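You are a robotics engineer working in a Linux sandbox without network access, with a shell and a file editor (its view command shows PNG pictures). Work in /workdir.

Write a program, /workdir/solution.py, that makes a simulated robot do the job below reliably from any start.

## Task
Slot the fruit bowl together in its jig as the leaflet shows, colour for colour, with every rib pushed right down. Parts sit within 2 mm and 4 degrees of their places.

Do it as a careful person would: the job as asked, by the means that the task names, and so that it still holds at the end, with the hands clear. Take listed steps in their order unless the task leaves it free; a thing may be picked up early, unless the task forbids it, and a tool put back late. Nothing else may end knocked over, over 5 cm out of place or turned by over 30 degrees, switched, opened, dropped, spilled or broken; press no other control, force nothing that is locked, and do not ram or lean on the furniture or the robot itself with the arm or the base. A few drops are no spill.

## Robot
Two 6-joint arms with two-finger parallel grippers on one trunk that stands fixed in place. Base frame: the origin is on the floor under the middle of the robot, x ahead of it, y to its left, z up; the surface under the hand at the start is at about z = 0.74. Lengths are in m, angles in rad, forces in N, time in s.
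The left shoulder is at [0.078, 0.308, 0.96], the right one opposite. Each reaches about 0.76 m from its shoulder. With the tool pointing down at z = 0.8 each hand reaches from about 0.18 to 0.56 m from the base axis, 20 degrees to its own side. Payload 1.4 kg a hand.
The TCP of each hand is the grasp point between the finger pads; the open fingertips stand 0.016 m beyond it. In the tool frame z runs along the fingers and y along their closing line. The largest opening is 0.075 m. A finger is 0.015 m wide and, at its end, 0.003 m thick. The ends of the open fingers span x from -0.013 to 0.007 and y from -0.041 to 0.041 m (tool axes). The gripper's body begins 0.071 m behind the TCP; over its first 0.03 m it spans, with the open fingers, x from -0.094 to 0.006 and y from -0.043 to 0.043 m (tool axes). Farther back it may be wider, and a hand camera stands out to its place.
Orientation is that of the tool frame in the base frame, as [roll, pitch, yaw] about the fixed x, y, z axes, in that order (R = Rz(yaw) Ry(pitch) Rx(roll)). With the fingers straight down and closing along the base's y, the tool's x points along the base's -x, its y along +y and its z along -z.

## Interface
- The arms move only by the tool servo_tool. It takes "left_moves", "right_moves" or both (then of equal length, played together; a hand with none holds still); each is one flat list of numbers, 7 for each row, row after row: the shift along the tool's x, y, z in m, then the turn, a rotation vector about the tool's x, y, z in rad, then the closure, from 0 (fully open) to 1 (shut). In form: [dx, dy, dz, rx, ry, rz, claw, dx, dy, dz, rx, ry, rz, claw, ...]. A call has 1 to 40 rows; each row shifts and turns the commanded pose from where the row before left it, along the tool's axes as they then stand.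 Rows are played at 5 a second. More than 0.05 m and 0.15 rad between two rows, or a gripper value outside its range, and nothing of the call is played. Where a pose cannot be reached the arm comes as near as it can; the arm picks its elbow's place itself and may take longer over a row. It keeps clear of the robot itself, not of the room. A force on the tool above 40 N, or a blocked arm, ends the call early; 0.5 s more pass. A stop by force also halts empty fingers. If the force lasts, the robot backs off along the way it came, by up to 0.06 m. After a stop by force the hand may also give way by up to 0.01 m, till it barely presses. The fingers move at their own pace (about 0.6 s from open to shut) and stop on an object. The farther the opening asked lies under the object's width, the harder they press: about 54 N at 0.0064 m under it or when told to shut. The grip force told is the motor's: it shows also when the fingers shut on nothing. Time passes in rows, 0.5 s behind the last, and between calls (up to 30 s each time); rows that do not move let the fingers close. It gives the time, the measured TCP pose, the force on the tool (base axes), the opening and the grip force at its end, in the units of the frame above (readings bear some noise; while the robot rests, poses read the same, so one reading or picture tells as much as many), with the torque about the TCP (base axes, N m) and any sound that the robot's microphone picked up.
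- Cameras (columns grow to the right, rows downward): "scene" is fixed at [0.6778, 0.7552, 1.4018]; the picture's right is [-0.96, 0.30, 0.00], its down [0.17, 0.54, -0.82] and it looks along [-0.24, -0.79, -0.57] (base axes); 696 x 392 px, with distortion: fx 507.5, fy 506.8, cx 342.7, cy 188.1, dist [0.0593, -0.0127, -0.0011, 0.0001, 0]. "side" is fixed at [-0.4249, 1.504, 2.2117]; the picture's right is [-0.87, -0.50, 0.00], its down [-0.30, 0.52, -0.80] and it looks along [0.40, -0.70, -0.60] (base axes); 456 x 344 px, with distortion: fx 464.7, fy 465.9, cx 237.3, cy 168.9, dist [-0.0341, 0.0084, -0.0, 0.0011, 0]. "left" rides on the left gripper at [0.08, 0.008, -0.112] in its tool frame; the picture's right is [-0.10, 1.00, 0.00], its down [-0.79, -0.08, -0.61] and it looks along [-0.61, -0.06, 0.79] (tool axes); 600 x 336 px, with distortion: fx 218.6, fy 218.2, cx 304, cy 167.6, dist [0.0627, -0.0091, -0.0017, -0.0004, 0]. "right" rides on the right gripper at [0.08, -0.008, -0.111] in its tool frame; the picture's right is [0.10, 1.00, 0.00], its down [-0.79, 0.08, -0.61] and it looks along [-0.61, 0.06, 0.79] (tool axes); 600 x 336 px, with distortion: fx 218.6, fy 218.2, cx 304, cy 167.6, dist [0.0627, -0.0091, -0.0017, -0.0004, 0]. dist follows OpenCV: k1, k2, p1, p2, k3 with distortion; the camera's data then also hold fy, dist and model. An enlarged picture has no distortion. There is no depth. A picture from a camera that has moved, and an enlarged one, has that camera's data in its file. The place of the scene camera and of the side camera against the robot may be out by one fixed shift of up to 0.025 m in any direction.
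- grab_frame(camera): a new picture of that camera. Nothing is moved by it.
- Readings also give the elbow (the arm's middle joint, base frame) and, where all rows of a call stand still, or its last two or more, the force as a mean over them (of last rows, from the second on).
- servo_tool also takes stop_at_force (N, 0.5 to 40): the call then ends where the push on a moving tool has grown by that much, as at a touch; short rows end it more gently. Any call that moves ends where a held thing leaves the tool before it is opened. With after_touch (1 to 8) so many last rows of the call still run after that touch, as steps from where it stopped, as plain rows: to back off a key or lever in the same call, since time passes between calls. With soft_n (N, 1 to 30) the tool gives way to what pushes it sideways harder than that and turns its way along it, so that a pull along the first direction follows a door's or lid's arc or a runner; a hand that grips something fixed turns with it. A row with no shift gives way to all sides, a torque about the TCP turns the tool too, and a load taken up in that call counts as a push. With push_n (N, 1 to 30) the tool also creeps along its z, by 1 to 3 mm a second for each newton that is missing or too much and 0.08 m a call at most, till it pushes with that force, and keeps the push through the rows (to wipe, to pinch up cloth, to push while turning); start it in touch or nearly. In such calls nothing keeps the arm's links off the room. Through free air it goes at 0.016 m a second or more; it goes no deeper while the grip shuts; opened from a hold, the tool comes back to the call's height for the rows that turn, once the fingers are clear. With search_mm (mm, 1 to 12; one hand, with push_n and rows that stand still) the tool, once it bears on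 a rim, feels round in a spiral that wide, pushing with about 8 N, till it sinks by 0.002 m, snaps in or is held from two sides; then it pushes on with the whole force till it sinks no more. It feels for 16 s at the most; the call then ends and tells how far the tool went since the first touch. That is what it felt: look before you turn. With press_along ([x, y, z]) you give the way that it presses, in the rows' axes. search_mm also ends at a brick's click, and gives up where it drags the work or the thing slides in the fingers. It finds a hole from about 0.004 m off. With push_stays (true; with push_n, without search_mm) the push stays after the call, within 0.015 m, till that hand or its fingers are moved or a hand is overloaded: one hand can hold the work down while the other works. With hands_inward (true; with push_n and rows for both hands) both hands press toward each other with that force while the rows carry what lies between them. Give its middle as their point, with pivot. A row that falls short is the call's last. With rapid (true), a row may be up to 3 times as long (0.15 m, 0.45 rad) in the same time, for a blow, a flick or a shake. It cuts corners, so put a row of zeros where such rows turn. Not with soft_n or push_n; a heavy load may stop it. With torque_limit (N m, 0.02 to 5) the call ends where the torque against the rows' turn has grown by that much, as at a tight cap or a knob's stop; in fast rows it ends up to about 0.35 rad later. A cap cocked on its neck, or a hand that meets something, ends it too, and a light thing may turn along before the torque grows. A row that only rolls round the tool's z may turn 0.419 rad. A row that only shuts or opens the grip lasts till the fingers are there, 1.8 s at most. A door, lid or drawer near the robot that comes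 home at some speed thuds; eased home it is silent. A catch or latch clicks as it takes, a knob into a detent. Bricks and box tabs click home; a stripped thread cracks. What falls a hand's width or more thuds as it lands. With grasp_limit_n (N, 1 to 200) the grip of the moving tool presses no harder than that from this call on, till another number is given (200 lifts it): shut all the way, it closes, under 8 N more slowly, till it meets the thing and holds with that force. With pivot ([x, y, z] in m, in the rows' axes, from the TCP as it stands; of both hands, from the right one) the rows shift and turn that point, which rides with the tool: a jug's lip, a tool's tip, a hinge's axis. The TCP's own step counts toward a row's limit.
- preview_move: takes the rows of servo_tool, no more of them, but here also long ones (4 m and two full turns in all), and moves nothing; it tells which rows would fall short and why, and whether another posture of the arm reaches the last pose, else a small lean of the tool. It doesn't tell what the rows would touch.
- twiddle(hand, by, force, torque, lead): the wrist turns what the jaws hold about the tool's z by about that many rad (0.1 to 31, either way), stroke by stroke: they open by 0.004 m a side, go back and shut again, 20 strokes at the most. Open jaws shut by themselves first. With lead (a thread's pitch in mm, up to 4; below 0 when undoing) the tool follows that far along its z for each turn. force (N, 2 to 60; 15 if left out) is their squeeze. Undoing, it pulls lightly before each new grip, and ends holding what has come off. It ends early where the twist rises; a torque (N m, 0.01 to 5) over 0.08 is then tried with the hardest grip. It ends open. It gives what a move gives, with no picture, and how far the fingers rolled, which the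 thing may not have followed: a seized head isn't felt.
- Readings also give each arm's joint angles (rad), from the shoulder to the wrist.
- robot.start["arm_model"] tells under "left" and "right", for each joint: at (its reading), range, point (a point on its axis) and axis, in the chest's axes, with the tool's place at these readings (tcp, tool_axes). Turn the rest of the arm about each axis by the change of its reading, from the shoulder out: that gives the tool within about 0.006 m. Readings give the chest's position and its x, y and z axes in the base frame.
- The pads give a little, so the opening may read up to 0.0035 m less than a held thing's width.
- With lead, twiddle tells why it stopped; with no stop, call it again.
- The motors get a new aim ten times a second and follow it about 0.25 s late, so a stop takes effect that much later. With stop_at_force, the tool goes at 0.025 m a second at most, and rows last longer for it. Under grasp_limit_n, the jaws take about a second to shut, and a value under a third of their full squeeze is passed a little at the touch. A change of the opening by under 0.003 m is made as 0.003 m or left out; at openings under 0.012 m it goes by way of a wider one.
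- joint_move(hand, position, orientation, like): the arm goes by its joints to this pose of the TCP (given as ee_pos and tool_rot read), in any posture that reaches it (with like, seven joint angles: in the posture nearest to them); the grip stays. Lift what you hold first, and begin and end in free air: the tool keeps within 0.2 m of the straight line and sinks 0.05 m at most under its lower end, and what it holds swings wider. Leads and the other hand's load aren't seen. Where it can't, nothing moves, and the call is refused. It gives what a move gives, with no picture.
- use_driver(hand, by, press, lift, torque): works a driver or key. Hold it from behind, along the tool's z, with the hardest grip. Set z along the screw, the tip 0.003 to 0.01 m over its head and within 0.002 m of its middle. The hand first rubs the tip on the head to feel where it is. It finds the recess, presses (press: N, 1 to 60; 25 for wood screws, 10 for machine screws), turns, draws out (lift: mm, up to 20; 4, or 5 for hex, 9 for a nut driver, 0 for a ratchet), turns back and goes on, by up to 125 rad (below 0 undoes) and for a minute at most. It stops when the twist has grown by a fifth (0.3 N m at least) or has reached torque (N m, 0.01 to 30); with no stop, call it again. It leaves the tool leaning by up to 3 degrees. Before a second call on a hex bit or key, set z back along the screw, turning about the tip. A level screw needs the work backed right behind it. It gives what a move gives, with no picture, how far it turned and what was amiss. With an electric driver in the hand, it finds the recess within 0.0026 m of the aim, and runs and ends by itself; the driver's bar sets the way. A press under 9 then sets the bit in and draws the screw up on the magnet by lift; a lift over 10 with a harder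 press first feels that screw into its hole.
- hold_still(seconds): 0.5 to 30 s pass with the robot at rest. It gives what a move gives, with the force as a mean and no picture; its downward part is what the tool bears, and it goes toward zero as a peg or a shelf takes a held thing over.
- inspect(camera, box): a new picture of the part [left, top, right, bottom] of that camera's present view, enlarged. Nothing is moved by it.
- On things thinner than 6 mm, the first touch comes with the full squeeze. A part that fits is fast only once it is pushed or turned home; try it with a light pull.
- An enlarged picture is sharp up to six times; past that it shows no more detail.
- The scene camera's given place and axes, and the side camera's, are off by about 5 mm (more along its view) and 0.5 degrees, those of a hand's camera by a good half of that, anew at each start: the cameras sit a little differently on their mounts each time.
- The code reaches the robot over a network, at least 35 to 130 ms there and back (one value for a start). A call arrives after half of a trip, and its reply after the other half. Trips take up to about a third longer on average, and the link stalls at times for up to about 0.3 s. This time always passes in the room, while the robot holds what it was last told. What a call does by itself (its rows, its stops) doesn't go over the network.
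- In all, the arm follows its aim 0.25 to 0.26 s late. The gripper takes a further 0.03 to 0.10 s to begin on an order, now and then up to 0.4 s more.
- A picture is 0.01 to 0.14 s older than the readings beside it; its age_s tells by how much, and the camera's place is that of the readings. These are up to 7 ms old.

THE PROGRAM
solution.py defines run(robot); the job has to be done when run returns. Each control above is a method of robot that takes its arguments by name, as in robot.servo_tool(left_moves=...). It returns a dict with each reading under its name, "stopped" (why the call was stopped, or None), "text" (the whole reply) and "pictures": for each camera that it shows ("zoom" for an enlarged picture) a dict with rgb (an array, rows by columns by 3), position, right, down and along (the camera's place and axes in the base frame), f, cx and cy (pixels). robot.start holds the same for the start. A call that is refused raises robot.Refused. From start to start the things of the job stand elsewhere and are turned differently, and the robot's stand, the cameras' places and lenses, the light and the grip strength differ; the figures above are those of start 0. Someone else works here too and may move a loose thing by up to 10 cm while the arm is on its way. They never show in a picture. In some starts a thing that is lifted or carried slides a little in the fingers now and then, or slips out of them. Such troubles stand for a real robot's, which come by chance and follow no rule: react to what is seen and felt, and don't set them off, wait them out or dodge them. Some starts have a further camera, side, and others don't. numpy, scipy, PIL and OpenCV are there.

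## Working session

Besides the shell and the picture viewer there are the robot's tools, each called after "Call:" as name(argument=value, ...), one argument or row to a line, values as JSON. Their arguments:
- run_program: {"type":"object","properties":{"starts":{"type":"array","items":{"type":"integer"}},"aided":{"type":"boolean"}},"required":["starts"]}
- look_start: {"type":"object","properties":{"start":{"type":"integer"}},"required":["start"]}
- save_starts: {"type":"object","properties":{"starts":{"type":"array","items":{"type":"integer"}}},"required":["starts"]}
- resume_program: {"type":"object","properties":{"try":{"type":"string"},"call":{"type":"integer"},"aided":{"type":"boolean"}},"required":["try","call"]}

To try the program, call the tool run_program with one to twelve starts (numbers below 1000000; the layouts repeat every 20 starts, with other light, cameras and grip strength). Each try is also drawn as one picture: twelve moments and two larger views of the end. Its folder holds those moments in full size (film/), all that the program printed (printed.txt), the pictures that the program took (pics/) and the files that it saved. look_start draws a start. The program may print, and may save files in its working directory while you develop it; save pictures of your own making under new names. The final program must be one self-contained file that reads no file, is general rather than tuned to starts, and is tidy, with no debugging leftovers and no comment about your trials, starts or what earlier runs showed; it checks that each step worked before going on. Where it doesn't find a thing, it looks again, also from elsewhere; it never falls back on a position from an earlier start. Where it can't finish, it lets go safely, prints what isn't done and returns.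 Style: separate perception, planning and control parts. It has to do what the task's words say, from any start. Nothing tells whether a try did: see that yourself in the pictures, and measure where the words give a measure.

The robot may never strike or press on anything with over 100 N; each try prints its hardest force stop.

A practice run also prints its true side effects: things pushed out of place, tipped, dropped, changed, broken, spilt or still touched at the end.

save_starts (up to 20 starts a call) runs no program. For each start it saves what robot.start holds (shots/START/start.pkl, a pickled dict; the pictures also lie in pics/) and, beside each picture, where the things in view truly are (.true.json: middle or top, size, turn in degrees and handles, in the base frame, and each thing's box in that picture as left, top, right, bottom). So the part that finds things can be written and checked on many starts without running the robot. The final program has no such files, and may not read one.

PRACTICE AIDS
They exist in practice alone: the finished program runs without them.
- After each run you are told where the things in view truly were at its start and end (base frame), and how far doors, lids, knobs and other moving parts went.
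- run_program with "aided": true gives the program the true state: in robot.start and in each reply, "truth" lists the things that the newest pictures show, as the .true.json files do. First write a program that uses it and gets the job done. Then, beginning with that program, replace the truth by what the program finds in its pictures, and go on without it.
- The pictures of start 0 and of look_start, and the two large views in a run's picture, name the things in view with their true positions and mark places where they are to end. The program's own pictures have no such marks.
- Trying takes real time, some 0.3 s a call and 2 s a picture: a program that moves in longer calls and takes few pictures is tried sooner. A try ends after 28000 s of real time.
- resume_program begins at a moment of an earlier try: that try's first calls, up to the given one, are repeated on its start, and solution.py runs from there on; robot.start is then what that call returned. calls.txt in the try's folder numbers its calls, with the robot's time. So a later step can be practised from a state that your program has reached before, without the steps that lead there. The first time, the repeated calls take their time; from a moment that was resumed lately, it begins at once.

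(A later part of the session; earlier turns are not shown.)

Call:
run_program(
  starts=[102,103,104,106,107,109,111,112,113,114,115,117],
)

```text
start 102: the program ran to its end; ended at 103 s after 48 calls; force stops 0; side effects: none; picture: runs/015_start102/film.png
truly, at the start (base frame, m): long maple rib middle [0.558, 0.203, 0.785], turned -6.0 degrees; long padauk rib middle [0.568, 0.298, 0.785], turned -6.0 degrees; long walnut rib middle [0.551, 0.139, 0.785], turned -6.0 degrees; long walnut rib middle [0.561, 0.235, 0.785], turned -6.0 degrees; long padauk rib middle [0.555, 0.171, 0.785], turned -6.0 degrees; long maple rib middle [0.565, 0.267, 0.785], turned -6.0 degrees; short maple rib middle [0.499, -0.356, 0.785], turned -6.0 degrees; short oak rib middle [0.509, -0.26, 0.784], turned -6.0 degrees; short padauk rib middle [0.493, -0.42, 0.784], turned -6.0 degrees; short walnut rib middle [0.506, -0.292, 0.784], turned -6.0 degrees; short padauk rib middle [0.513, -0.229, 0.784], turned -6.0 degrees; short oak rib middle [0.496, -0.388, 0.784], turned -6.0 degrees; short maple rib middle [0.503, -0.324, 0.785], turned -6.0 degrees
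truly, at the end (base frame, m): long maple rib middle [0.558, 0.203, 0.785], turned -6.0 degrees; long padauk rib middle [0.568, 0.298, 0.785], turned -6.0 degrees; long walnut rib middle [0.551, 0.139, 0.785], turned -6.0 degrees; long walnut rib middle [0.483, -0.025, 0.772], turned -101.0 degrees; long padauk rib middle [0.555, 0.171, 0.785], turned -6.0 degrees; long maple rib middle [0.565, 0.267, 0.785], turned -6.0 degrees; short maple rib middle [0.499, -0.356, 0.785], turned -6.0 degrees; short oak rib middle [0.509, -0.26, 0.784], turned -6.0 degrees; short padauk rib middle [0.493, -0.42, 0.784], turned -6.0 degrees; short walnut rib middle [0.506, -0.292, 0.784], turned -6.0 degrees; short padauk rib middle [0.513, -0.229, 0.784], turned -6.0 degrees; short oak rib middle [0.496, -0.388, 0.784], turned -6.0 degrees; short maple rib middle [0.503, -0.324, 0.785], turned -6.0 degrees; bowl leaflet middle [0.766, -0.137, 0.873], turned -91.0 degrees
Trying again: the long walnut rib slipped out of the left hand.
run
    Job(robot).assemble()
    ~~~~~~~~~~~~~~~~~~~^^
  File "solution.py", line 1601, in assemble
    self.fit_rib(pattern, self.scene.jig.pose @ seat)
    ~~~~~~~~~~~~^^^^^^^^^^^^^^^^^^^^^^^^^^^^^^^^^^^^^
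  File "solution.py", line 1594, in fit_rib
    self.find_again(rib)
    ~~~~~~~~~~~~~~~^^^^^
  File "solution.py", line 1575, in find_again
    raise RuntimeError("lost")
RuntimeError: lost

start 103: the program ran to its end; ended at 1027 s after 781 calls; force stops 0; side effects: none; picture: runs/015_start103/film.png
truly, at the start (base frame, m): long maple rib middle [0.558, 0.203, 0.785], turned -6.0 degrees; long padauk rib middle [0.568, 0.298, 0.785], turned -6.0 degrees; long walnut rib middle [0.551, 0.139, 0.785], turned -6.0 degrees; long walnut rib middle [0.561, 0.235, 0.785], turned -6.0 degrees; long padauk rib middle [0.555, 0.171, 0.785], turned -6.0 degrees; long maple rib middle [0.565, 0.267, 0.785], turned -6.0 degrees; short maple rib middle [0.499, -0.356, 0.785], turned -6.0 degrees; short oak rib middle [0.509, -0.26, 0.784], turned -6.0 degrees; short padauk rib middle [0.493, -0.42, 0.784], turned -6.0 degrees; short walnut rib middle [0.506, -0.292, 0.784], turned -6.0 degrees; short padauk rib middle [0.513, -0.229, 0.784], turned -6.0 degrees; short oak rib middle [0.496, -0.388, 0.784], turned -6.0 degrees; short maple rib middle [0.503, -0.324, 0.785], turned -6.0 degrees
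truly, at the end (base frame, m): long maple rib middle [0.617, -0.053, 0.785], turned -96.0 degrees; long padauk rib middle [0.481, -0.039, 0.785], turned -96.0 degrees; long walnut rib middle [0.549, -0.046, 0.785], turned -96.0 degrees; long walnut rib middle [0.515, -0.043, 0.785], turned -96.0 degrees; long padauk rib middle [0.582, -0.05, 0.785], turned -96.0 degrees; long maple rib middle [0.447, -0.036, 0.785], turned -96.0 degrees; short maple rib middle [0.521, -0.146, 0.785], turned -6.0 degrees; short oak rib middle [0.539, 0.023, 0.784], turned -6.0 degrees; short padauk rib middle [0.528, -0.078, 0.784], turned -6.0 degrees; short walnut rib middle [0.532, -0.045, 0.784], turned -6.0 degrees; short padauk rib middle [0.535, -0.011, 0.784], turned -6.0 degrees; short oak rib middle [0.525, -0.112, 0.784], turned -6.0 degrees; short maple rib middle [0.542, 0.057, 0.785], turned 174.0 degrees; bowl leaflet middle [0.78, -0.127, 0.873], turned -90.0 degrees
Trying again: the fingers are in the way of the long maple rib.
Trying again: the fingers are in the way of the long maple rib.
strays: []

start 104: the program ran to its end; ended at 491 s after 352 calls; force stops 0; side effects: none; picture: runs/015_start104/film.png
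truly, at the start (base frame, m): long maple rib middle [0.558, 0.203, 0.785], turned -6.0 degrees; long padauk rib middle [0.568, 0.298, 0.785], turned -6.0 degrees; long walnut rib middle [0.551, 0.139, 0.785], turned -6.0 degrees; long walnut rib middle [0.561, 0.235, 0.785], turned -6.0 degrees; long padauk rib middle [0.555, 0.171, 0.785], turned -6.0 degrees; long maple rib middle [0.565, 0.267, 0.785], turned -6.0 degrees; short maple rib middle [0.499, -0.356, 0.785], turned -6.0 degrees; short oak rib middle [0.509, -0.26, 0.784], turned -6.0 degrees; short padauk rib middle [0.493, -0.42, 0.784], turned -6.0 degrees; short walnut rib middle [0.506, -0.292, 0.784], turned -6.0 degrees; short padauk rib middle [0.513, -0.229, 0.784], turned -6.0 degrees; short oak rib middle [0.496, -0.388, 0.784], turned -6.0 degrees; short maple rib middle [0.503, -0.324, 0.785], turned -6.0 degrees
truly, at the end (base frame, m): long maple rib middle [0.616, -0.054, 0.785], turned -96.0 degrees; long padauk rib middle [0.481, -0.039, 0.785], turned -96.0 degrees; long walnut rib middle [0.549, -0.046, 0.785], turned -96.0 degrees; long walnut rib middle [0.515, -0.043, 0.785], turned -96.0 degrees; long padauk rib middle [0.582, -0.05, 0.785], turned -96.0 degrees; long maple rib middle [0.447, -0.035, 0.785], turned -96.0 degrees; short maple rib middle [0.499, -0.356, 0.785], turned -6.0 degrees; short oak rib middle [0.509, -0.26, 0.784], turned -6.0 degrees; short padauk rib middle [0.493, -0.42, 0.784], turned -6.0 degrees; short walnut rib middle [0.532, -0.045, 0.784], turned -6.0 degrees; short padauk rib middle [0.513, -0.229, 0.784], turned -6.0 degrees; short oak rib middle [0.496, -0.388, 0.784], turned -6.0 degrees; short maple rib middle [0.503, -0.324, 0.785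], turned -6.0 degrees; bowl leaflet middle [0.77, -0.126, 0.873], turned -94.0 degrees
Trying again: the short padauk rib is not where it was.
^^^^^^^^^^^^^^^^^^^^^^^^^^^^^^^^^^^^^^^^^^^^^^^^^^^^^^^
  File "solution.py", line 1356, in face
    self.travel(arm, vantage(arm, target, self.obstacles(arm), *viewpoint))
    ~~~~~~~~~~~^^^^^^^^^^^^^^^^^^^^^^^^^^^^^^^^^^^^^^^^^^^^^^^^^^^^^^^^^^^^
  File "solution.py", line 1349, in travel
    raise Trouble(f"the {arm.side} hand has no free way")
<run_path>.Trouble: the left hand has no free way

start 106: the program ran to its end; ended at 76 s after 34 calls; force stops 0; side effects: none; picture: runs/015_start106/film.png
truly, at the start (base frame, m): long maple rib middle [0.558, 0.103, 0.785], turned -6.0 degrees; long padauk rib middle [0.568, 0.198, 0.785], turned -6.0 degrees; long walnut rib middle [0.551, 0.039, 0.785], turned -6.0 degrees; long walnut rib middle [0.561, 0.135, 0.785], turned -6.0 degrees; long padauk rib middle [0.555, 0.071, 0.785], turned -6.0 degrees; long maple rib middle [0.565, 0.167, 0.785], turned -6.0 degrees; short maple rib middle [0.499, -0.456, 0.785], turned -6.0 degrees; short oak rib middle [0.509, -0.36, 0.784], turned -6.0 degrees; short padauk rib middle [0.493, -0.52, 0.784], turned -6.0 degrees; short walnut rib middle [0.506, -0.392, 0.784], turned -6.0 degrees; short padauk rib middle [0.513, -0.329, 0.784], turned -6.0 degrees; short oak rib middle [0.496, -0.488, 0.784], turned -6.0 degrees; short maple rib middle [0.503, -0.424, 0.785], turned -6.0 degrees; bow tie middle [0.384, 0.761, 0.748], turned -84.0 degrees
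truly, at the end (base frame, m): long maple rib middle [0.558, 0.103, 0.785], turned -6.0 degrees; long padauk rib middle [0.568, 0.198, 0.785], turned -6.0 degrees; long walnut rib middle [0.551, 0.039, 0.785], turned -6.0 degrees; long walnut rib middle [0.561, 0.135, 0.785], turned -6.0 degrees; long padauk rib middle [0.555, 0.071, 0.785], turned -6.0 degrees; long maple rib middle [0.565, 0.167, 0.785], turned -6.0 degrees; short maple rib middle [0.499, -0.456, 0.785], turned -6.0 degrees; short oak rib middle [0.509, -0.36, 0.784], turned -6.0 degrees; short padauk rib middle [0.493, -0.52, 0.784], turned -6.0 degrees; short walnut rib middle [0.506, -0.392, 0.784], turned -6.0 degrees; short padauk rib middle [0.513, -0.329, 0.784], turned -6.0 degrees; short oak rib middle [0.496, -0.488, 0.784], turned -6.0 degrees; short maple rib middle [0.503, -0.424, 0.785], turned -6.0 degrees; bowl leaflet middle [0.792, -0.188, 0.873], turned -96.0 degrees
Trying again: the right hand has no free way.
run
    Job(robot).assemble()
    ~~~~~~~~~~~~~~~~~~~^^
  File "solution.py", line 1601, in assemble
    self.fit_rib(pattern, self.scene.jig.pose @ seat)
    ~~~~~~~~~~~~^^^^^^^^^^^^^^^^^^^^^^^^^^^^^^^^^^^^^
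  File "solution.py", line 1594, in fit_rib
    self.find_again(rib)
    ~~~~~~~~~~~~~~~^^^^^
  File "solution.py", line 1575, in find_again
    raise RuntimeError("lost")
RuntimeError: lost

start 107: the program ran to its end; ended at 187 s after 123 calls; force stops 0; side effects: none; picture: runs/015_start107/film.png
truly, at the start (base frame, m): long maple rib middle [0.558, 0.203, 0.785], turned -6.0 degrees; long padauk rib middle [0.568, 0.298, 0.785], turned -6.0 degrees; long walnut rib middle [0.551, 0.139, 0.785], turned -6.0 degrees; long walnut rib middle [0.561, 0.235, 0.785], turned -6.0 degrees; long padauk rib middle [0.555, 0.171, 0.785], turned -6.0 degrees; long maple rib middle [0.565, 0.267, 0.785], turned -6.0 degrees; short maple rib middle [0.499, -0.356, 0.785], turned -6.0 degrees; short oak rib middle [0.509, -0.26, 0.784], turned -6.0 degrees; short padauk rib middle [0.493, -0.42, 0.784], turned -6.0 degrees; short walnut rib middle [0.506, -0.292, 0.784], turned -6.0 degrees; short padauk rib middle [0.513, -0.229, 0.784], turned -6.0 degrees; short oak rib middle [0.496, -0.388, 0.784], turned -6.0 degrees; short maple rib middle [0.503, -0.324, 0.785], turned -6.0 degrees
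truly, at the end (base frame, m): long maple rib middle [0.558, 0.203, 0.785], turned -6.0 degrees; long padauk rib middle [0.568, 0.298, 0.785], turned -6.0 degrees; long walnut rib middle [0.549, -0.047, 0.785], turned -96.0 degrees; long walnut rib middle [0.515, -0.043, 0.785], turned -96.0 degrees; long padauk rib middle [0.555, 0.171, 0.785], turned -6.0 degrees; long maple rib middle [0.565, 0.267, 0.785], turned -6.0 degrees; short maple rib middle [0.499, -0.356, 0.785], turned -6.0 degrees; short oak rib middle [0.509, -0.26, 0.784], turned -6.0 degrees; short padauk rib middle [0.493, -0.42, 0.784], turned -6.0 degrees; short walnut rib middle [0.506, -0.292, 0.784], turned -6.0 degrees; short padauk rib middle [0.513, -0.229, 0.784], turned -6.0 degrees; short oak rib middle [0.496, -0.388, 0.784], turned -6.0 degrees; short maple rib middle [0.503, -0.324, 0.785], turned -6.0 degrees; bowl leaflet middle [0.772, -0.092, 0.873], turned -96.0 degrees
Trying again: the left hand has no free way.
run
    Job(robot).assemble()
    ~~~~~~~~~~~~~~~~~~~^^
  File "solution.py", line 1601, in assemble
    self.fit_rib(pattern, self.scene.jig.pose @ seat)
    ~~~~~~~~~~~~^^^^^^^^^^^^^^^^^^^^^^^^^^^^^^^^^^^^^
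  File "solution.py", line 1594, in fit_rib
    self.find_again(rib)
    ~~~~~~~~~~~~~~~^^^^^
  File "solution.py", line 1575, in find_again
    raise RuntimeError("lost")
RuntimeError: lost

start 109: the program ran to its end; ended at 818 s after 598 calls; force stops 0; side effects: none; picture: runs/015_start109/film.png
truly, at the start (base frame, m): long maple rib middle [0.558, 0.203, 0.785], turned -6.0 degrees; long padauk rib middle [0.568, 0.298, 0.785], turned -6.0 degrees; long walnut rib middle [0.551, 0.139, 0.785], turned -6.0 degrees; long walnut rib middle [0.561, 0.235, 0.785], turned -6.0 degrees; long padauk rib middle [0.555, 0.171, 0.785], turned -6.0 degrees; long maple rib middle [0.565, 0.267, 0.785], turned -6.0 degrees; short maple rib middle [0.499, -0.356, 0.785], turned -6.0 degrees; short oak rib middle [0.509, -0.26, 0.784], turned -6.0 degrees; short padauk rib middle [0.493, -0.42, 0.784], turned -6.0 degrees; short walnut rib middle [0.506, -0.292, 0.784], turned -6.0 degrees; short padauk rib middle [0.513, -0.229, 0.784], turned -6.0 degrees; short oak rib middle [0.496, -0.388, 0.784], turned -6.0 degrees; short maple rib middle [0.503, -0.324, 0.785], turned -6.0 degrees
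truly, at the end (base frame, m): long maple rib middle [0.616, -0.053, 0.785], turned -96.0 degrees; long padauk rib middle [0.481, -0.039, 0.785], turned -96.0 degrees; long walnut rib middle [0.549, -0.046, 0.785], turned -96.0 degrees; long walnut rib middle [0.515, -0.043, 0.785], turned -96.0 degrees; long padauk rib middle [0.582, -0.05, 0.785], turned -96.0 degrees; long maple rib middle [0.447, -0.036, 0.785], turned -96.0 degrees; short maple rib middle [0.542, 0.057, 0.785], turned 174.0 degrees; short oak rib middle [0.539, 0.023, 0.784], turned -6.0 degrees; short padauk rib middle [0.528, -0.078, 0.784], turned -6.0 degrees; short walnut rib middle [0.532, -0.045, 0.784], turned -6.0 degrees; short padauk rib middle [0.535, -0.011, 0.784], turned -6.0 degrees; short oak rib middle [0.525, -0.112, 0.784], turned -6.0 degrees; short maple rib middle [0.521, -0.146, 0.785], turned -6.0 degrees; bowl leaflet middle [0.775, -0.113, 0.873], turned -88.0 degrees
strays: []

start 111: the program ran to its end; ended at 127 s after 79 calls; force stops 0; side effects: none; picture: runs/015_start111/film.png
truly, at the start (base frame, m): long maple rib middle [0.558, 0.103, 0.785], turned -6.0 degrees; long padauk rib middle [0.568, 0.198, 0.785], turned -6.0 degrees; long walnut rib middle [0.551, 0.039, 0.785], turned -6.0 degrees; long walnut rib middle [0.561, 0.135, 0.785], turned -6.0 degrees; long padauk rib middle [0.555, 0.071, 0.785], turned -6.0 degrees; long maple rib middle [0.565, 0.167, 0.785], turned -6.0 degrees; short maple rib middle [0.499, -0.456, 0.785], turned -6.0 degrees; short oak rib middle [0.509, -0.36, 0.784], turned -6.0 degrees; short padauk rib middle [0.493, -0.52, 0.784], turned -6.0 degrees; short walnut rib middle [0.506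, -0.392, 0.784], turned -6.0 degrees; short padauk rib middle [0.513, -0.329, 0.784], turned -6.0 degrees; short oak rib middle [0.496, -0.488, 0.784], turned -6.0 degrees; short maple rib middle [0.503, -0.424, 0.785], turned -6.0 degrees; bow tie middle [0.384, 0.761, 0.748], turned -84.0 degrees
truly, at the end (base frame, m): long maple rib middle [0.558, 0.103, 0.785], turned -6.0 degrees; long padauk rib middle [0.568, 0.198, 0.785], turned -6.0 degrees; long walnut rib middle [0.551, 0.039, 0.785], turned -6.0 degrees; long walnut rib middle [0.515, -0.143, 0.785], turned -96.0 degrees; long padauk rib middle [0.555, 0.071, 0.785], turned -6.0 degrees; long maple rib middle [0.565, 0.167, 0.785], turned -6.0 degrees; short maple rib middle [0.499, -0.456, 0.785], turned -6.0 degrees; short oak rib middle [0.509, -0.36, 0.784], turned -6.0 degrees; short padauk rib middle [0.493, -0.52, 0.784], turned -6.0 degrees; short walnut rib middle [0.506, -0.392, 0.784], turned -6.0 degrees; short padauk rib middle [0.513, -0.329, 0.784], turned -6.0 degrees; short oak rib middle [0.496, -0.488, 0.784], turned -6.0 degrees; short maple rib middle [0.503, -0.424, 0.785], turned -6.0 degrees; bowl leaflet middle [0.774, -0.221, 0.873], turned -96.0 degrees
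Trying again: the right hand has no free way.
run
    Job(robot).assemble()
    ~~~~~~~~~~~~~~~~~~~^^
  File "solution.py", line 1601, in assemble
    self.fit_rib(pattern, self.scene.jig.pose @ seat)
    ~~~~~~~~~~~~^^^^^^^^^^^^^^^^^^^^^^^^^^^^^^^^^^^^^
  File "solution.py", line 1594, in fit_rib
    self.find_again(rib)
    ~~~~~~~~~~~~~~~^^^^^
  File "solution.py", line 1575, in find_again
    raise RuntimeError("lost")
RuntimeError: lost

start 112: the program ran to its end; ended at 78 s after 34 calls; force stops 0; side effects: none; picture: runs/015_start112/film.png
truly, at the start (base frame, m): long maple rib middle [0.558, 0.103, 0.785], turned -6.0 degrees; long padauk rib middle [0.568, 0.198, 0.785], turned -6.0 degrees; long walnut rib middle [0.551, 0.039, 0.785], turned -6.0 degrees; long walnut rib middle [0.561, 0.135, 0.785], turned -6.0 degrees; long padauk rib middle [0.555, 0.071, 0.785], turned -6.0 degrees; long maple rib middle [0.565, 0.167, 0.785], turned -6.0 degrees; short maple rib middle [0.499, -0.456, 0.785], turned -6.0 degrees; short oak rib middle [0.509, -0.36, 0.784], turned -6.0 degrees; short padauk rib middle [0.493, -0.52, 0.784], turned -6.0 degrees; short walnut rib middle [0.506, -0.392, 0.784], turned -6.0 degrees; short padauk rib middle [0.513, -0.329, 0.784], turned -6.0 degrees; short oak rib middle [0.496, -0.488, 0.784], turned -6.0 degrees; short maple rib middle [0.503, -0.424, 0.785], turned -6.0 degrees; bow tie middle [0.384, 0.761, 0.748], turned -84.0 degrees
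truly, at the end (base frame, m): long maple rib middle [0.558, 0.103, 0.785], turned -6.0 degrees; long padauk rib middle [0.568, 0.198, 0.785], turned -6.0 degrees; long walnut rib middle [0.551, 0.039, 0.785], turned -6.0 degrees; long walnut rib middle [0.561, 0.135, 0.785], turned -6.0 degrees; long padauk rib middle [0.555, 0.071, 0.785], turned -6.0 degrees; long maple rib middle [0.565, 0.167, 0.785], turned -6.0 degrees; short maple rib middle [0.499, -0.456, 0.785], turned -6.0 degrees; short oak rib middle [0.509, -0.36, 0.784], turned -6.0 degrees; short padauk rib middle [0.493, -0.52, 0.784], turned -6.0 degrees; short walnut rib middle [0.506, -0.392, 0.784], turned -6.0 degrees; short padauk rib middle [0.513, -0.329, 0.784], turned -6.0 degrees; short oak rib middle [0.496, -0.488, 0.784], turned -6.0 degrees; short maple rib middle [0.503, -0.424, 0.785], turned -6.0 degrees; bowl leaflet middle [0.754, -0.274, 0.873], turned -90.0 degrees
Trying again: the right hand has no free way.
run
    Job(robot).assemble()
    ~~~~~~~~~~~~~~~~~~~^^
  File "solution.py", line 1601, in assemble
    self.fit_rib(pattern, self.scene.jig.pose @ seat)
    ~~~~~~~~~~~~^^^^^^^^^^^^^^^^^^^^^^^^^^^^^^^^^^^^^
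  File "solution.py", line 1594, in fit_rib
    self.find_again(rib)
    ~~~~~~~~~~~~~~~^^^^^
  File "solution.py", line 1575, in find_again
    raise RuntimeError("lost")
RuntimeError: lost

start 113: the program ran to its end; ended at 1527 s after 1406 calls; force stops 0; side effects: none; picture: runs/015_start113/film.png
truly, at the start (base frame, m): long maple rib middle [0.558, 0.153, 0.785], turned -6.0 degrees; long padauk rib middle [0.568, 0.248, 0.785], turned -6.0 degrees; long walnut rib middle [0.551, 0.089, 0.785], turned -6.0 degrees; long walnut rib middle [0.561, 0.185, 0.785], turned -6.0 degrees; long padauk rib middle [0.555, 0.121, 0.785], turned -6.0 degrees; long maple rib middle [0.565, 0.217, 0.785], turned -6.0 degrees; short maple rib middle [0.499, -0.406, 0.785], turned -6.0 degrees; short oak rib middle [0.509, -0.31, 0.784], turned -6.0 degrees; short padauk rib middle [0.493, -0.47, 0.784], turned -6.0 degrees; short walnut rib middle [0.506, -0.342, 0.784], turned -6.0 degrees; short padauk rib middle [0.513, -0.279, 0.784], turned -6.0 degrees; short oak rib middle [0.496, -0.438, 0.784], turned -6.0 degrees; short maple rib middle [0.503, -0.374, 0.785], turned -6.0 degrees
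truly, at the end (base frame, m): long maple rib middle [0.617, -0.118, 0.798], turned -98.0 degrees; long padauk rib middle [0.482, -0.097, 0.798], turned -98.0 degrees; long walnut rib middle [0.516, -0.102, 0.798], turned -98.0 degrees; long walnut rib middle [0.55, -0.107, 0.798], turned -98.0 degrees; long padauk rib middle [0.583, -0.112, 0.798], turned -98.0 degrees; long maple rib middle [0.449, -0.091, 0.796], turned -98.0 degrees; short maple rib middle [0.518, -0.205, 0.785], turned -9.0 degrees; short oak rib middle [0.543, -0.038, 0.805], turned -9.0 degrees; short padauk rib middle [0.528, -0.138, 0.793], turned -9.0 degrees; short walnut rib middle [0.533, -0.104, 0.797], turned -9.0 degrees; short padauk rib middle [0.538, -0.071, 0.801], turned -9.0 degrees; short oak rib middle [0.523, -0.171, 0.789], turned -9.0 degrees; short maple rib middle [0.544, -0.032, 0.825], turned -9.0 degrees; bowl leaflet middle [0.783, -0.194, 0.873], turned -94.0 degrees
Trying again: the long maple rib does not go into its slots.
Trying again: the long maple rib does not go into its slots.
Trying again: the long maple rib does not go into its slots.
Trying again: the short maple rib does not go into its slots.
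Trying again: the fingers are in the way of the short maple rib.
Trying again: the left arm stopped: stopped in row 2 (right hand): the held thing left the tool; the commanded pose is now the measured one.
 ~~~~~~~~~~~~^^^^^^^^^^^^^^^^^^^^^^^^^^^^^^^^^^^^^
  File "solution.py", line 1594, in fit_rib
    self.find_again(rib)
    ~~~~~~~~~~~~~~~^^^^^
  File "solution.py", line 1574, in find_again
    self.look([arm])
    ~~~~~~~~~^^^^^^^
  File "solution.py", line 1362, in look
    raise Trouble("the pictures don't show what was expected")
<run_path>.Trouble: the pictures don't show what was expected

start 114: the program ran to its end; ended at 651 s after 494 calls; force stops 0; side effects: none; picture: runs/015_start114/film.png
truly, at the start (base frame, m): long maple rib middle [0.558, 0.203, 0.785], turned -6.0 degrees; long padauk rib middle [0.568, 0.298, 0.785], turned -6.0 degrees; long walnut rib middle [0.551, 0.139, 0.785], turned -6.0 degrees; long walnut rib middle [0.561, 0.235, 0.785], turned -6.0 degrees; long padauk rib middle [0.555, 0.171, 0.785], turned -6.0 degrees; long maple rib middle [0.565, 0.267, 0.785], turned -6.0 degrees; short maple rib middle [0.499, -0.356, 0.785], turned -6.0 degrees; short oak rib middle [0.509, -0.26, 0.784], turned -6.0 degrees; short padauk rib middle [0.493, -0.42, 0.784], turned -6.0 degrees; short walnut rib middle [0.506, -0.292, 0.784], turned -6.0 degrees; short padauk rib middle [0.513, -0.229, 0.784], turned -6.0 degrees; short oak rib middle [0.496, -0.388, 0.784], turned -6.0 degrees; short maple rib middle [0.503, -0.324, 0.785], turned -6.0 degrees
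truly, at the end (base frame, m): long maple rib middle [0.616, -0.054, 0.785], turned -96.0 degrees; long padauk rib middle [0.481, -0.04, 0.785], turned -96.0 degrees; long walnut rib middle [0.515, -0.043, 0.785], turned -96.0 degrees; long walnut rib middle [0.549, -0.047, 0.785], turned -96.0 degrees; long padauk rib middle [0.582, -0.05, 0.785], turned -96.0 degrees; long maple rib middle [0.447, -0.036, 0.785], turned -96.0 degrees; short maple rib middle [0.499, -0.356, 0.785], turned -6.0 degrees; short oak rib middle [0.499, -0.225, 0.764], turned -22.0 degrees; short padauk rib middle [0.528, -0.079, 0.784], turned -6.0 degrees; short walnut rib middle [0.532, -0.045, 0.784], turned -6.0 degrees; short padauk rib middle [0.535, -0.011, 0.784], turned -6.0 degrees; short oak rib middle [0.525, -0.112, 0.784], turned -6.0 degrees; short maple rib middle [0.503, -0.324, 0.785], turned -6.0 degrees; bowl leaflet middle [0.77, -0.092, 0.873], turned -95.0 degrees
Trying again: the short oak rib slipped out of the right hand.
run
    Job(robot).assemble()
    ~~~~~~~~~~~~~~~~~~~^^
  File "solution.py", line 1601, in assemble
    self.fit_rib(pattern, self.scene.jig.pose @ seat)
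    ~~~~~~~~~~~~^^^^^^^^^^^^^^^^^^^^^^^^^^^^^^^^^^^^^
  File "solution.py", line 1594, in fit_rib
    self.find_again(rib)
    ~~~~~~~~~~~~~~~^^^^^
  File "solution.py", line 1575, in find_again
    raise RuntimeError("lost")
RuntimeError: lost

start 115: the program ran to its end; ended at 149 s after 93 calls; force stops 0; side effects: none; picture: runs/015_start115/film.png
truly, at the start (base frame, m): long maple rib middle [0.558, 0.203, 0.785], turned -6.0 degrees; long padauk rib middle [0.568, 0.298, 0.785], turned -6.0 degrees; long walnut rib middle [0.551, 0.139, 0.785], turned -6.0 degrees; long walnut rib middle [0.561, 0.235, 0.785], turned -6.0 degrees; long padauk rib middle [0.555, 0.171, 0.785], turned -6.0 degrees; long maple rib middle [0.565, 0.267, 0.785], turned -6.0 degrees; short maple rib middle [0.499, -0.356, 0.785], turned -6.0 degrees; short oak rib middle [0.509, -0.26, 0.784], turned -6.0 degrees; short padauk rib middle [0.493, -0.42, 0.784], turned -6.0 degrees; short walnut rib middle [0.506, -0.292, 0.784], turned -6.0 degrees; short padauk rib middle [0.513, -0.229, 0.784], turned -6.0 degrees; short oak rib middle [0.496, -0.388, 0.784], turned -6.0 degrees; short maple rib middle [0.503, -0.324, 0.785], turned -6.0 degrees
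truly, at the end (base frame, m): long maple rib middle [0.558, 0.203, 0.785], turned -6.0 degrees; long padauk rib middle [0.568, 0.298, 0.785], turned -6.0 degrees; long walnut rib middle [0.535, 0.141, 0.785], turned -6.0 degrees; long walnut rib middle [0.515, -0.043, 0.785], turned -96.0 degrees; long padauk rib middle [0.555, 0.171, 0.785], turned -6.0 degrees; long maple rib middle [0.565, 0.267, 0.785], turned -6.0 degrees; short maple rib middle [0.499, -0.356, 0.785], turned -6.0 degrees; short oak rib middle [0.509, -0.26, 0.784], turned -6.0 degrees; short padauk rib middle [0.493, -0.42, 0.784], turned -6.0 degrees; short walnut rib middle [0.506, -0.292, 0.784], turned -6.0 degrees; short padauk rib middle [0.513, -0.229, 0.784], turned -6.0 degrees; short oak rib middle [0.496, -0.388, 0.784], turned -6.0 degrees; short maple rib middle [0.503, -0.324, 0.785], turned -6.0 degrees; bowl leaflet middle [0.799, -0.073, 0.873], turned -96.0 degrees
Trying again: the long walnut rib slipped out of the left hand.
run
    Job(robot).assemble()
    ~~~~~~~~~~~~~~~~~~~^^
  File "solution.py", line 1601, in assemble
    self.fit_rib(pattern, self.scene.jig.pose @ seat)
    ~~~~~~~~~~~~^^^^^^^^^^^^^^^^^^^^^^^^^^^^^^^^^^^^^
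  File "solution.py", line 1594, in fit_rib
    self.find_again(rib)
    ~~~~~~~~~~~~~~~^^^^^
  File "solution.py", line 1575, in find_again
    raise RuntimeError("lost")
RuntimeError: lost

start 117: the program ran to its end; ended at 1460 s after 1182 calls; force stops 0; side effects: bowl short is still touched; picture: runs/015_start117/film.png
truly, at the start (base frame, m): long maple rib middle [0.558, 0.203, 0.785], turned -6.0 degrees; long padauk rib middle [0.568, 0.298, 0.785], turned -6.0 degrees; long walnut rib middle [0.551, 0.139, 0.785], turned -6.0 degrees; long walnut rib middle [0.561, 0.235, 0.785], turned -6.0 degrees; long padauk rib middle [0.555, 0.171, 0.785], turned -6.0 degrees; long maple rib middle [0.565, 0.267, 0.785], turned -6.0 degrees; short maple rib middle [0.499, -0.356, 0.785], turned -6.0 degrees; short oak rib middle [0.509, -0.26, 0.784], turned -6.0 degrees; short padauk rib middle [0.493, -0.42, 0.784], turned -6.0 degrees; short walnut rib middle [0.506, -0.292, 0.784], turned -6.0 degrees; short padauk rib middle [0.513, -0.229, 0.784], turned -6.0 degrees; short oak rib middle [0.496, -0.388, 0.784], turned -6.0 degrees; short maple rib middle [0.503, -0.324, 0.785], turned -6.0 degrees
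truly, at the end (base frame, m): long maple rib middle [0.448, -0.036, 0.785], turned -96.0 degrees; long padauk rib middle [0.481, -0.039, 0.785], turned -96.0 degrees; long walnut rib middle [0.515, -0.043, 0.785], turned -96.0 degrees; long walnut rib middle [0.549, -0.047, 0.785], turned -96.0 degrees; long padauk rib middle [0.583, -0.05, 0.785], turned -96.0 degrees; long maple rib middle [0.616, -0.054, 0.785], turned -96.0 degrees; short maple rib middle [0.521, -0.146, 0.785], turned -6.0 degrees; short oak rib middle [0.539, 0.023, 0.785], turned 174.0 degrees; short padauk rib middle [0.528, -0.078, 0.784], turned -6.0 degrees; short walnut rib middle [0.532, -0.045, 0.784], turned -6.0 degrees; short padauk rib middle [0.535, -0.011, 0.784], turned -6.0 degrees; short oak rib middle [0.525, -0.112, 0.784], turned -6.0 degrees; short maple rib middle [0.454, -0.062, 0.893], turned 91.0 degrees; bowl leaflet middle [0.799, -0.073, 0.873], turned -96.0 degrees
Trying again: the short maple rib does not go into its slots.
Trying again: the short maple rib does not go into its slots.
Trying again: no hold on the short maple rib reaches its seat.
Trying again: no hold on the short maple rib reaches its seat.
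Trying again: no hold on the short maple rib reaches its seat.
lution.py", line 1610, in run
    Job(robot).assemble()
    ~~~~~~~~~~~~~~~~~~~^^
  File "solution.py", line 1601, in assemble
    self.fit_rib(pattern, self.scene.jig.pose @ seat)
    ~~~~~~~~~~~~^^^^^^^^^^^^^^^^^^^^^^^^^^^^^^^^^^^^^
  File "solution.py", line 1595, in fit_rib
    raise Trouble(f"the {pattern.name} could not be fitted")
<run_path>.Trouble: the short maple rib could not be fitted
```

```bash
cd /workdir; for s in 102 114 115; do echo == $s; grep -v "settle\| eye" runs/015_start$s/log.txt | grep -B14 -A3 TROUBLE | cut -c1-220; done
```

```text
== 102
  19 way left 30.0 0.965
  20 way right 30.0 0.964
  23 pick cost 7.5
  23 PICK long walnut rib left [-110.5    0.0   41.1]
  23 way right 30.0 0.965
  24 way left 25.1 0.865
  26   hunt [61.1 61.1] [-0.0  0.1 -0.0  0.1  0.0 -0.0]
  32 grasp left [ 1.6  0.1 -0.4  0.0 -0.1 -0.1]
  33 width 5.1000000000000005
  34 next step 6.2 4.7 left [-111.8    0.0   40.1]
  34 SET IN lean 0.0 [  24.1   95.9  119.7   78.5   67.6 -133.4]
  34 way left 30.0 0.907
  35 STOPPED stopped in row 31 (left hand): the held thing left the tool; the commanded pose is now the measured one
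  35 TEXT ['stopped in row 31 (left hand): the held thing left the tool; the commanded pose is now the measured one']
  36 TROUBLE the long walnut rib slipped out of the left hand
  38 way left 27.9 0.909
  39 way right 30.0 1.0
  40 way left 30.0 0.957
== 114
 466 down 0 low 0 [-0.3  0.1  0.5  0.3  0.2  0.1] F [0.0 0.1 1.8]
 471 CHECK short oak rib [-0.0  0.3 -0.1  0.6  0.0  0.1] sup [79.0 68.0 82.0 84.0 85.0 78.0 68.0 83.0 82.0 71.0] z [ 0.2  0.0  0.3 -0.1  0.1 -0.2 -0.1 -0.1 -0.0 -0.1]
 471 pick cost 10.2
 471 PICK short oak rib right [ 0.0  0.0 28.6]
 471 way left 30.0 0.903
 472 way right 20.6 0.865
 474   hunt [60.5 60.5] [ 0.1 -0.1  0.0  0.1  0.0  0.0]
 478 grasp right [ 0.5 -0.3  1.1 -0.3 -0.2 -0.0]
 479 width 5.199999999999999
 480 next step 7.2 14.1 right [ 0.2  0.0 27.4]
 480 SET IN lean 0.0 [ 65.9 103.4  97.1  67.6 193.9  65.5]
 480 way right 18.5 0.897
 481 STOPPED stopped in row 7 (right hand): the held thing left the tool; the commanded pose is now the measured one
 481 TEXT ['stopped in row 7 (right hand): the held thing left the tool; the commanded pose is now the measured one']
 482 TROUBLE the short oak rib slipped out of the right hand
 482 way left 30.0 1.003
 485 way right 19.5 0.933
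 486 way left 30.0 0.987
== 115
  68 CHECK long walnut rib [ 0.2 -0.2  0.1  0.1  0.1 -0.0] sup [69.0] z [0.14]
  68 pick cost 9.4
  68 PICK long walnut rib left [-110.5    0.0   41.1]
  68 way right 30.0 0.905
  69 way left 22.2 0.87
  71   hunt [67.3 67.3] [ 0.1  0.0  0.0 -0.0 -0.0  0.0]
  76 grasp left [ 0.1 -0.8 -0.1  0.2  0.0 -0.1]
  77 width 5.1000000000000005
  78 next step 13.8 7.6 left [-110.6   -0.0   41.1]
  78 HAND OVER right [-59.5   0.0  22.5]
  78 way right 30.0 1.002
  79 way left 30.0 0.912
  80 STOPPED stopped in row 7 (left hand): the held thing left the tool; the commanded pose is now the measured one
  80 TEXT ['stopped in row 7 (left hand): the held thing left the tool; the commanded pose is now the measured one']
  81 TROUBLE the long walnut rib slipped out of the left hand
  83 way left 22.2 0.951
  84 way right 30.0 1.002
  85 way left 30.0 0.97
```

View /workdir/runs/015_start102/film.png

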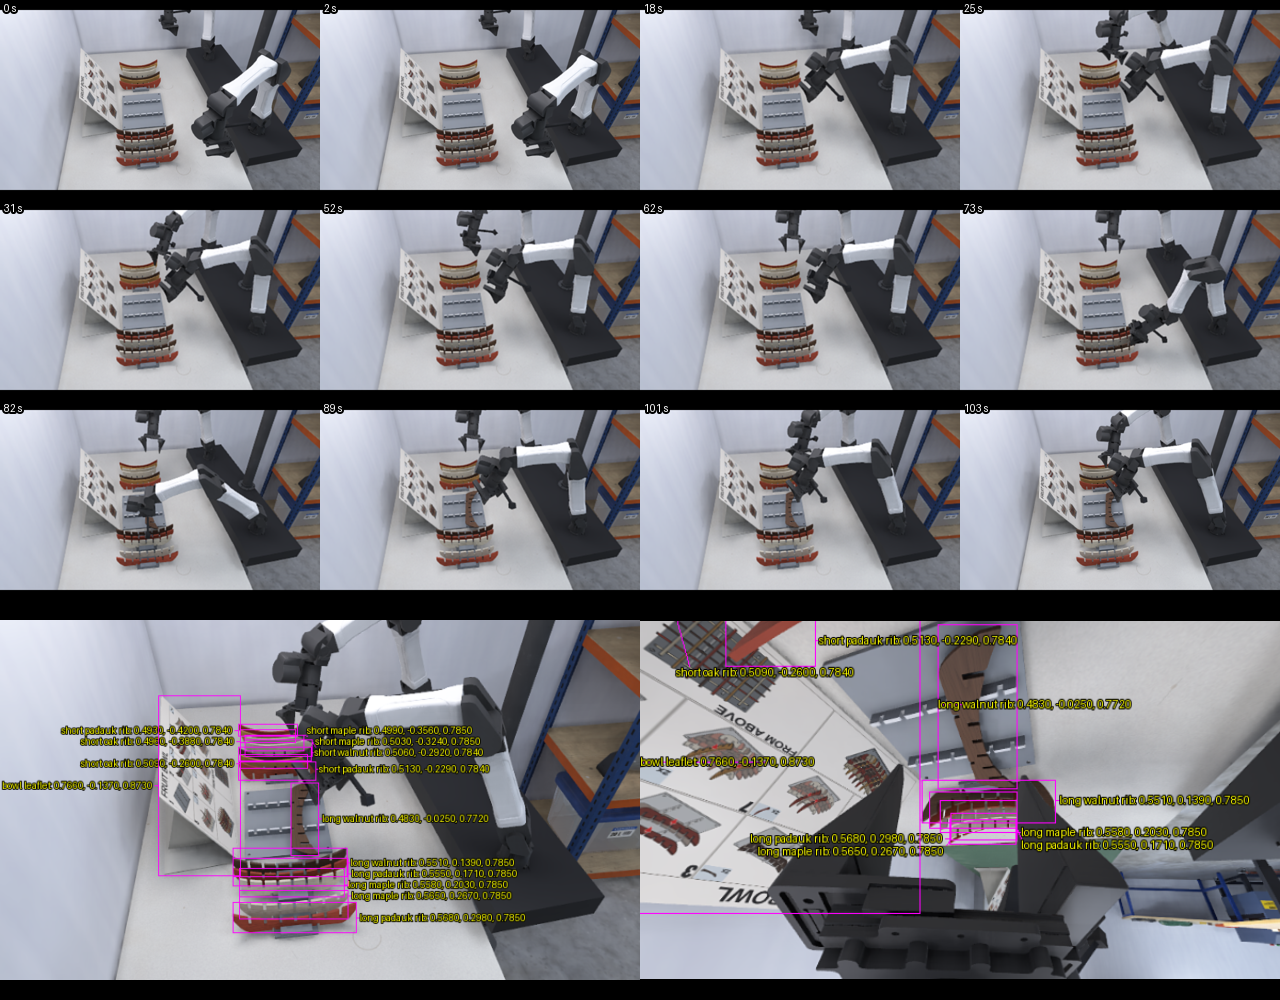

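View /workdir/runs/015_start114/film.png

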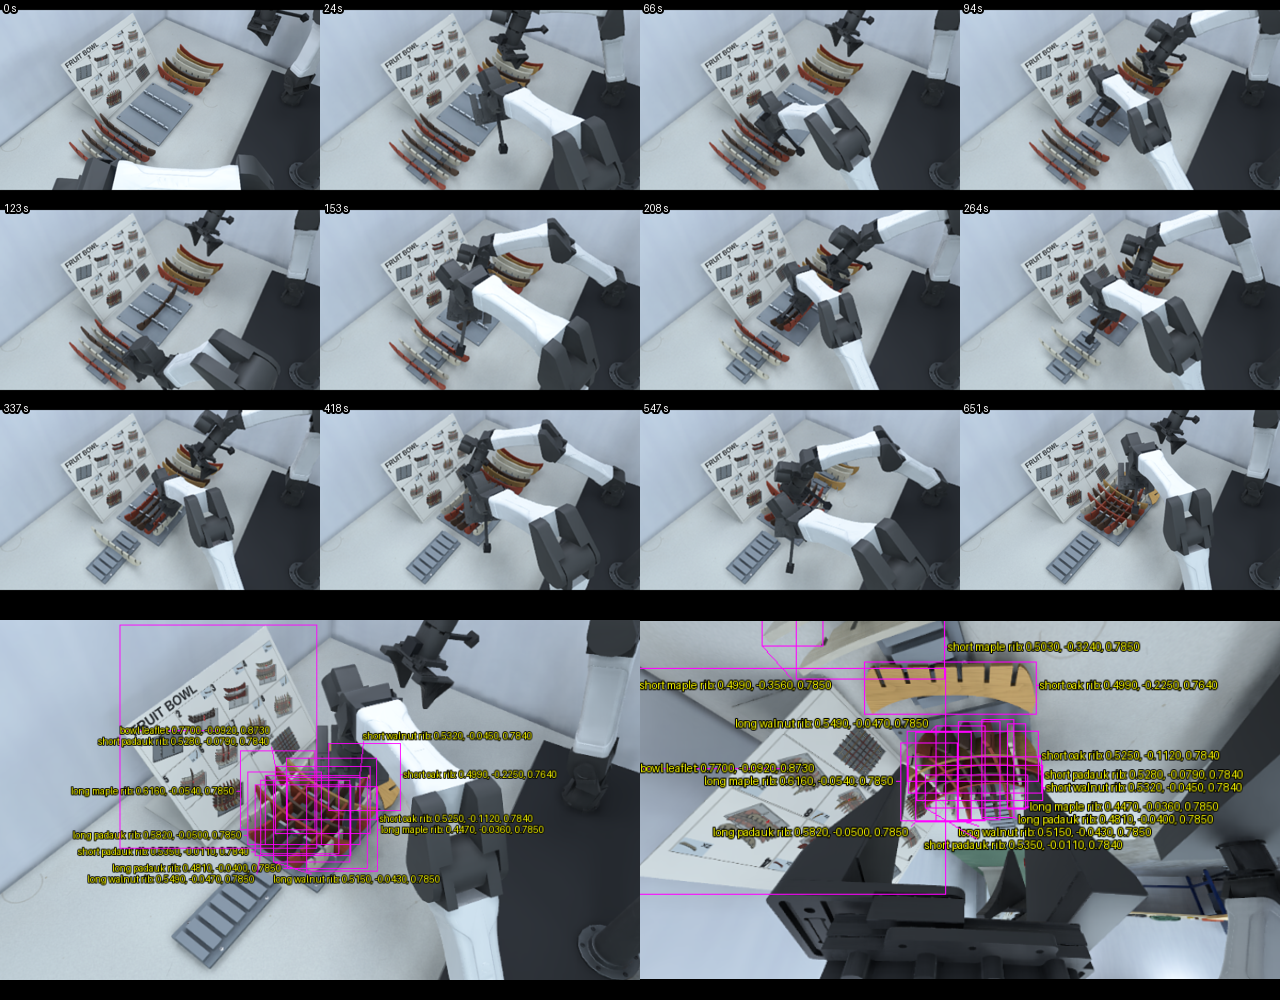

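```bash
cd /workdir && for s in 106 107 111 112 104; do echo == $s; grep -v "settle\| eye" runs/015_start$s/log.txt | grep -m1 -B10 -A6 TROUBLE | cut -c1-220; done
```

```text
== 106
  19   hunt [44.0 44.4 46.9] [26.1 -2.2  0.0  0.0  0.0  0.8]
  19 rack short [84.1 74.7] [ 500.7 -415.9  749.0] padauk oak maple maple walnut oak padauk [59.2 85.5 84.0 65.9 71.3 60.9 74.1]
  19 rack short [84.2 74.5] [ 500.7 -415.9  749.0] padauk oak maple maple walnut oak padauk [59.1 85.0 84.1 65.3 71.4 61.1 73.9]
  19 rack short [70.0 63.6] [ 504.4 -384.2  749.0] oak maple maple walnut oak padauk padauk [59.6 83.1  7.8 65.9 72.6 61.3 74.8]
  19 way left 30.0 0.965
  20 way right 30.0 0.964
  23 pick cost 5.1
  23 PICK long walnut rib right [-17.0   0.0  16.8]
  23 way left 30.0 0.964
  24 way right 4.0 1.004
  24 TROUBLE the right hand has no free way
  24 way left 30.0 1.001
  25 way right 30.0 0.965
  26 way left 30.0 0.957
  28 way left 30.0 0.947
  30 way right 30.0 0.986
  32 way right 28.3 0.946
== 107
  98  align [ 0.3  0.9 -2.0  0.8 -0.3  0.1]
 103  grip [-0.1  0.1 -0.1  0.0  0.0 -0.0] sup [0.14, 0.76] doubt [0.6 0.3 0.3 0.4 0.2 0.2]
 103  align [ 0.2  0.6  0.4  0.9 -0.3  0.3]
 106  grip [-0.2  0.1  0.1 -0.1  0.0  0.1] sup [0.07, 0.72] doubt [0.6 0.3 0.3 0.5 0.2 0.2]
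 106 down 0 low 3 [ 0.1  0.8  5.0  4.0 -0.1 -0.1] F [-6.4  3.7  0.5]
 111 CHECK long walnut rib [ 0.2  0.3  0.3 -0.1 -0.0 -0.1] sup [59.0 71.0] z [0.18, 0.25]
 111 pick cost 4.7
 111 PICK long padauk rib left [-17.0   0.0  22.1]
 111 way right 30.0 0.904
 112 way left 4.0 0.997
 112 TROUBLE the left hand has no free way
 113 way left 30.0 0.897
 114 way right 30.0 1.002
 115 way left 30.0 0.97
 117 way left 30.0 0.947
 119 way right 30.0 0.987
 121 way right 30.0 0.947
== 111
  56  align [-1.0 -1.9  1.9 -0.4  0.1 -0.1]
  60  grip [-0.1  0.0 -0.1 -0.0  0.0 -0.0] sup [0.46, 0.8] doubt [0.7 0.4 0.5 0.4 0.2 0.2]
  60  align [-0.1 -0.2  1.4  0.0  0.0 -0.3]
  63  grip [-0.1 -0.2  0.3 -0.1  0.0 -0.1] sup [0.4, 0.79] doubt [0.8 0.4 0.6 0.4 0.2 0.2]
  63 down 0 low 0 [ 0.1 -0.3  0.7  0.1  0.0 -0.0] F [-1.0, 0.4, -0.2]
  68 CHECK long walnut rib [-0.1 -0.2  0.2  0.1 -0.0 -0.0] sup [70.0] z [0.17]
  68 pick cost 5.4
  68 PICK long walnut rib right [-17.0   0.0  16.8]
  68 way left 20.5 0.85
  69 way right 4.0 1.004
  69 TROUBLE the right hand has no free way
  69 way left 30.0 1.002
  70 way right 30.0 0.905
  71 way left 30.0 0.957
  73 way left 30.0 0.947
  75 way right 30.0 0.986
  77 way right 28.7 0.946
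== 112
  19   hunt [44.0 43.1 52.5] [-41.6  -7.5  -0.0   0.0  -0.0   5.5]
  19 rack short [84.4 72.2] [ 505.7 -424.7  749.0] padauk oak maple maple walnut oak padauk [54.1 86.7 79.6 66.4 69.0 59.8 62.1]
  19 rack short [84.4 72.3] [ 505.6 -424.7  749.0] padauk oak maple maple walnut oak padauk [54.1 86.5 79.5 67.4 69.1 60.0 61.4]
  19 rack short [69.7 60.3] [ 508.6 -393.0  749.0] oak maple maple walnut oak padauk padauk [54.0 78.8  4.5 67.4 69.7 61.0 62.3]
  19 way left 30.0 0.965
  20 way right 30.0 0.964
  23 pick cost 3.9
  23 PICK long walnut rib right [-17.0   0.0  16.8]
  23 way left 30.0 0.966
  24 way right 4.0 1.005
  24 TROUBLE the right hand has no free way
  24 way left 30.0 1.002
  25 way right 30.0 0.964
  26 way left 30.0 0.957
  28 way left 30.0 0.947
  30 way right 30.0 0.986
  32 way right 30.0 0.946
== 104
 338  grip [ 0.3  0.4  0.3  0.0 -0.3  0.1] sup [0.66, 0.35] doubt [0.3 0.4 0.3 0.5 0.2 0.2]
 338  align [ 0.4 -0.3  0.1 -0.2  0.3 -0.1]
 341  grip [-0.2 -0.2 -0.2  0.0  0.0 -0.1] sup [0.75, 0.23] doubt [0.3 0.5 0.4 0.5 0.2 0.2]
 341 down 0 low 0 [-0.1 -0.3  0.3  0.1  0.0 -0.1] F [-0.2, 0.4, 1.0]
 346 CHECK short walnut rib [-0.2 -0.3  0.2 -0.1 -0.0 -0.3] sup [84.0 65.0 79.0 74.0 71.0 73.0 54.0] z [0.3 0.2 0.4 0.1 0.5 0.2 0.2]
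 346 pick cost 6.9
 346 PICK short padauk rib right [-34.0   0.0  19.6]
 346 way left 30.0 0.93
 347 way right 25.2 0.869
 349   hunt [51.1 67.3] [64.0  0.5  0.0  0.9  0.0  1.0]
 349 TROUBLE the short padauk rib is not where it was
 349 way left 30.0 1.002
 351 way right 30.0 0.899
 352 Traceback (most recent call last):
  File "solution.py", line 1584, in fit_rib
    self.bring(rib, seat)
    ~~~~~~~~~~^^^^^^^^^^^
```

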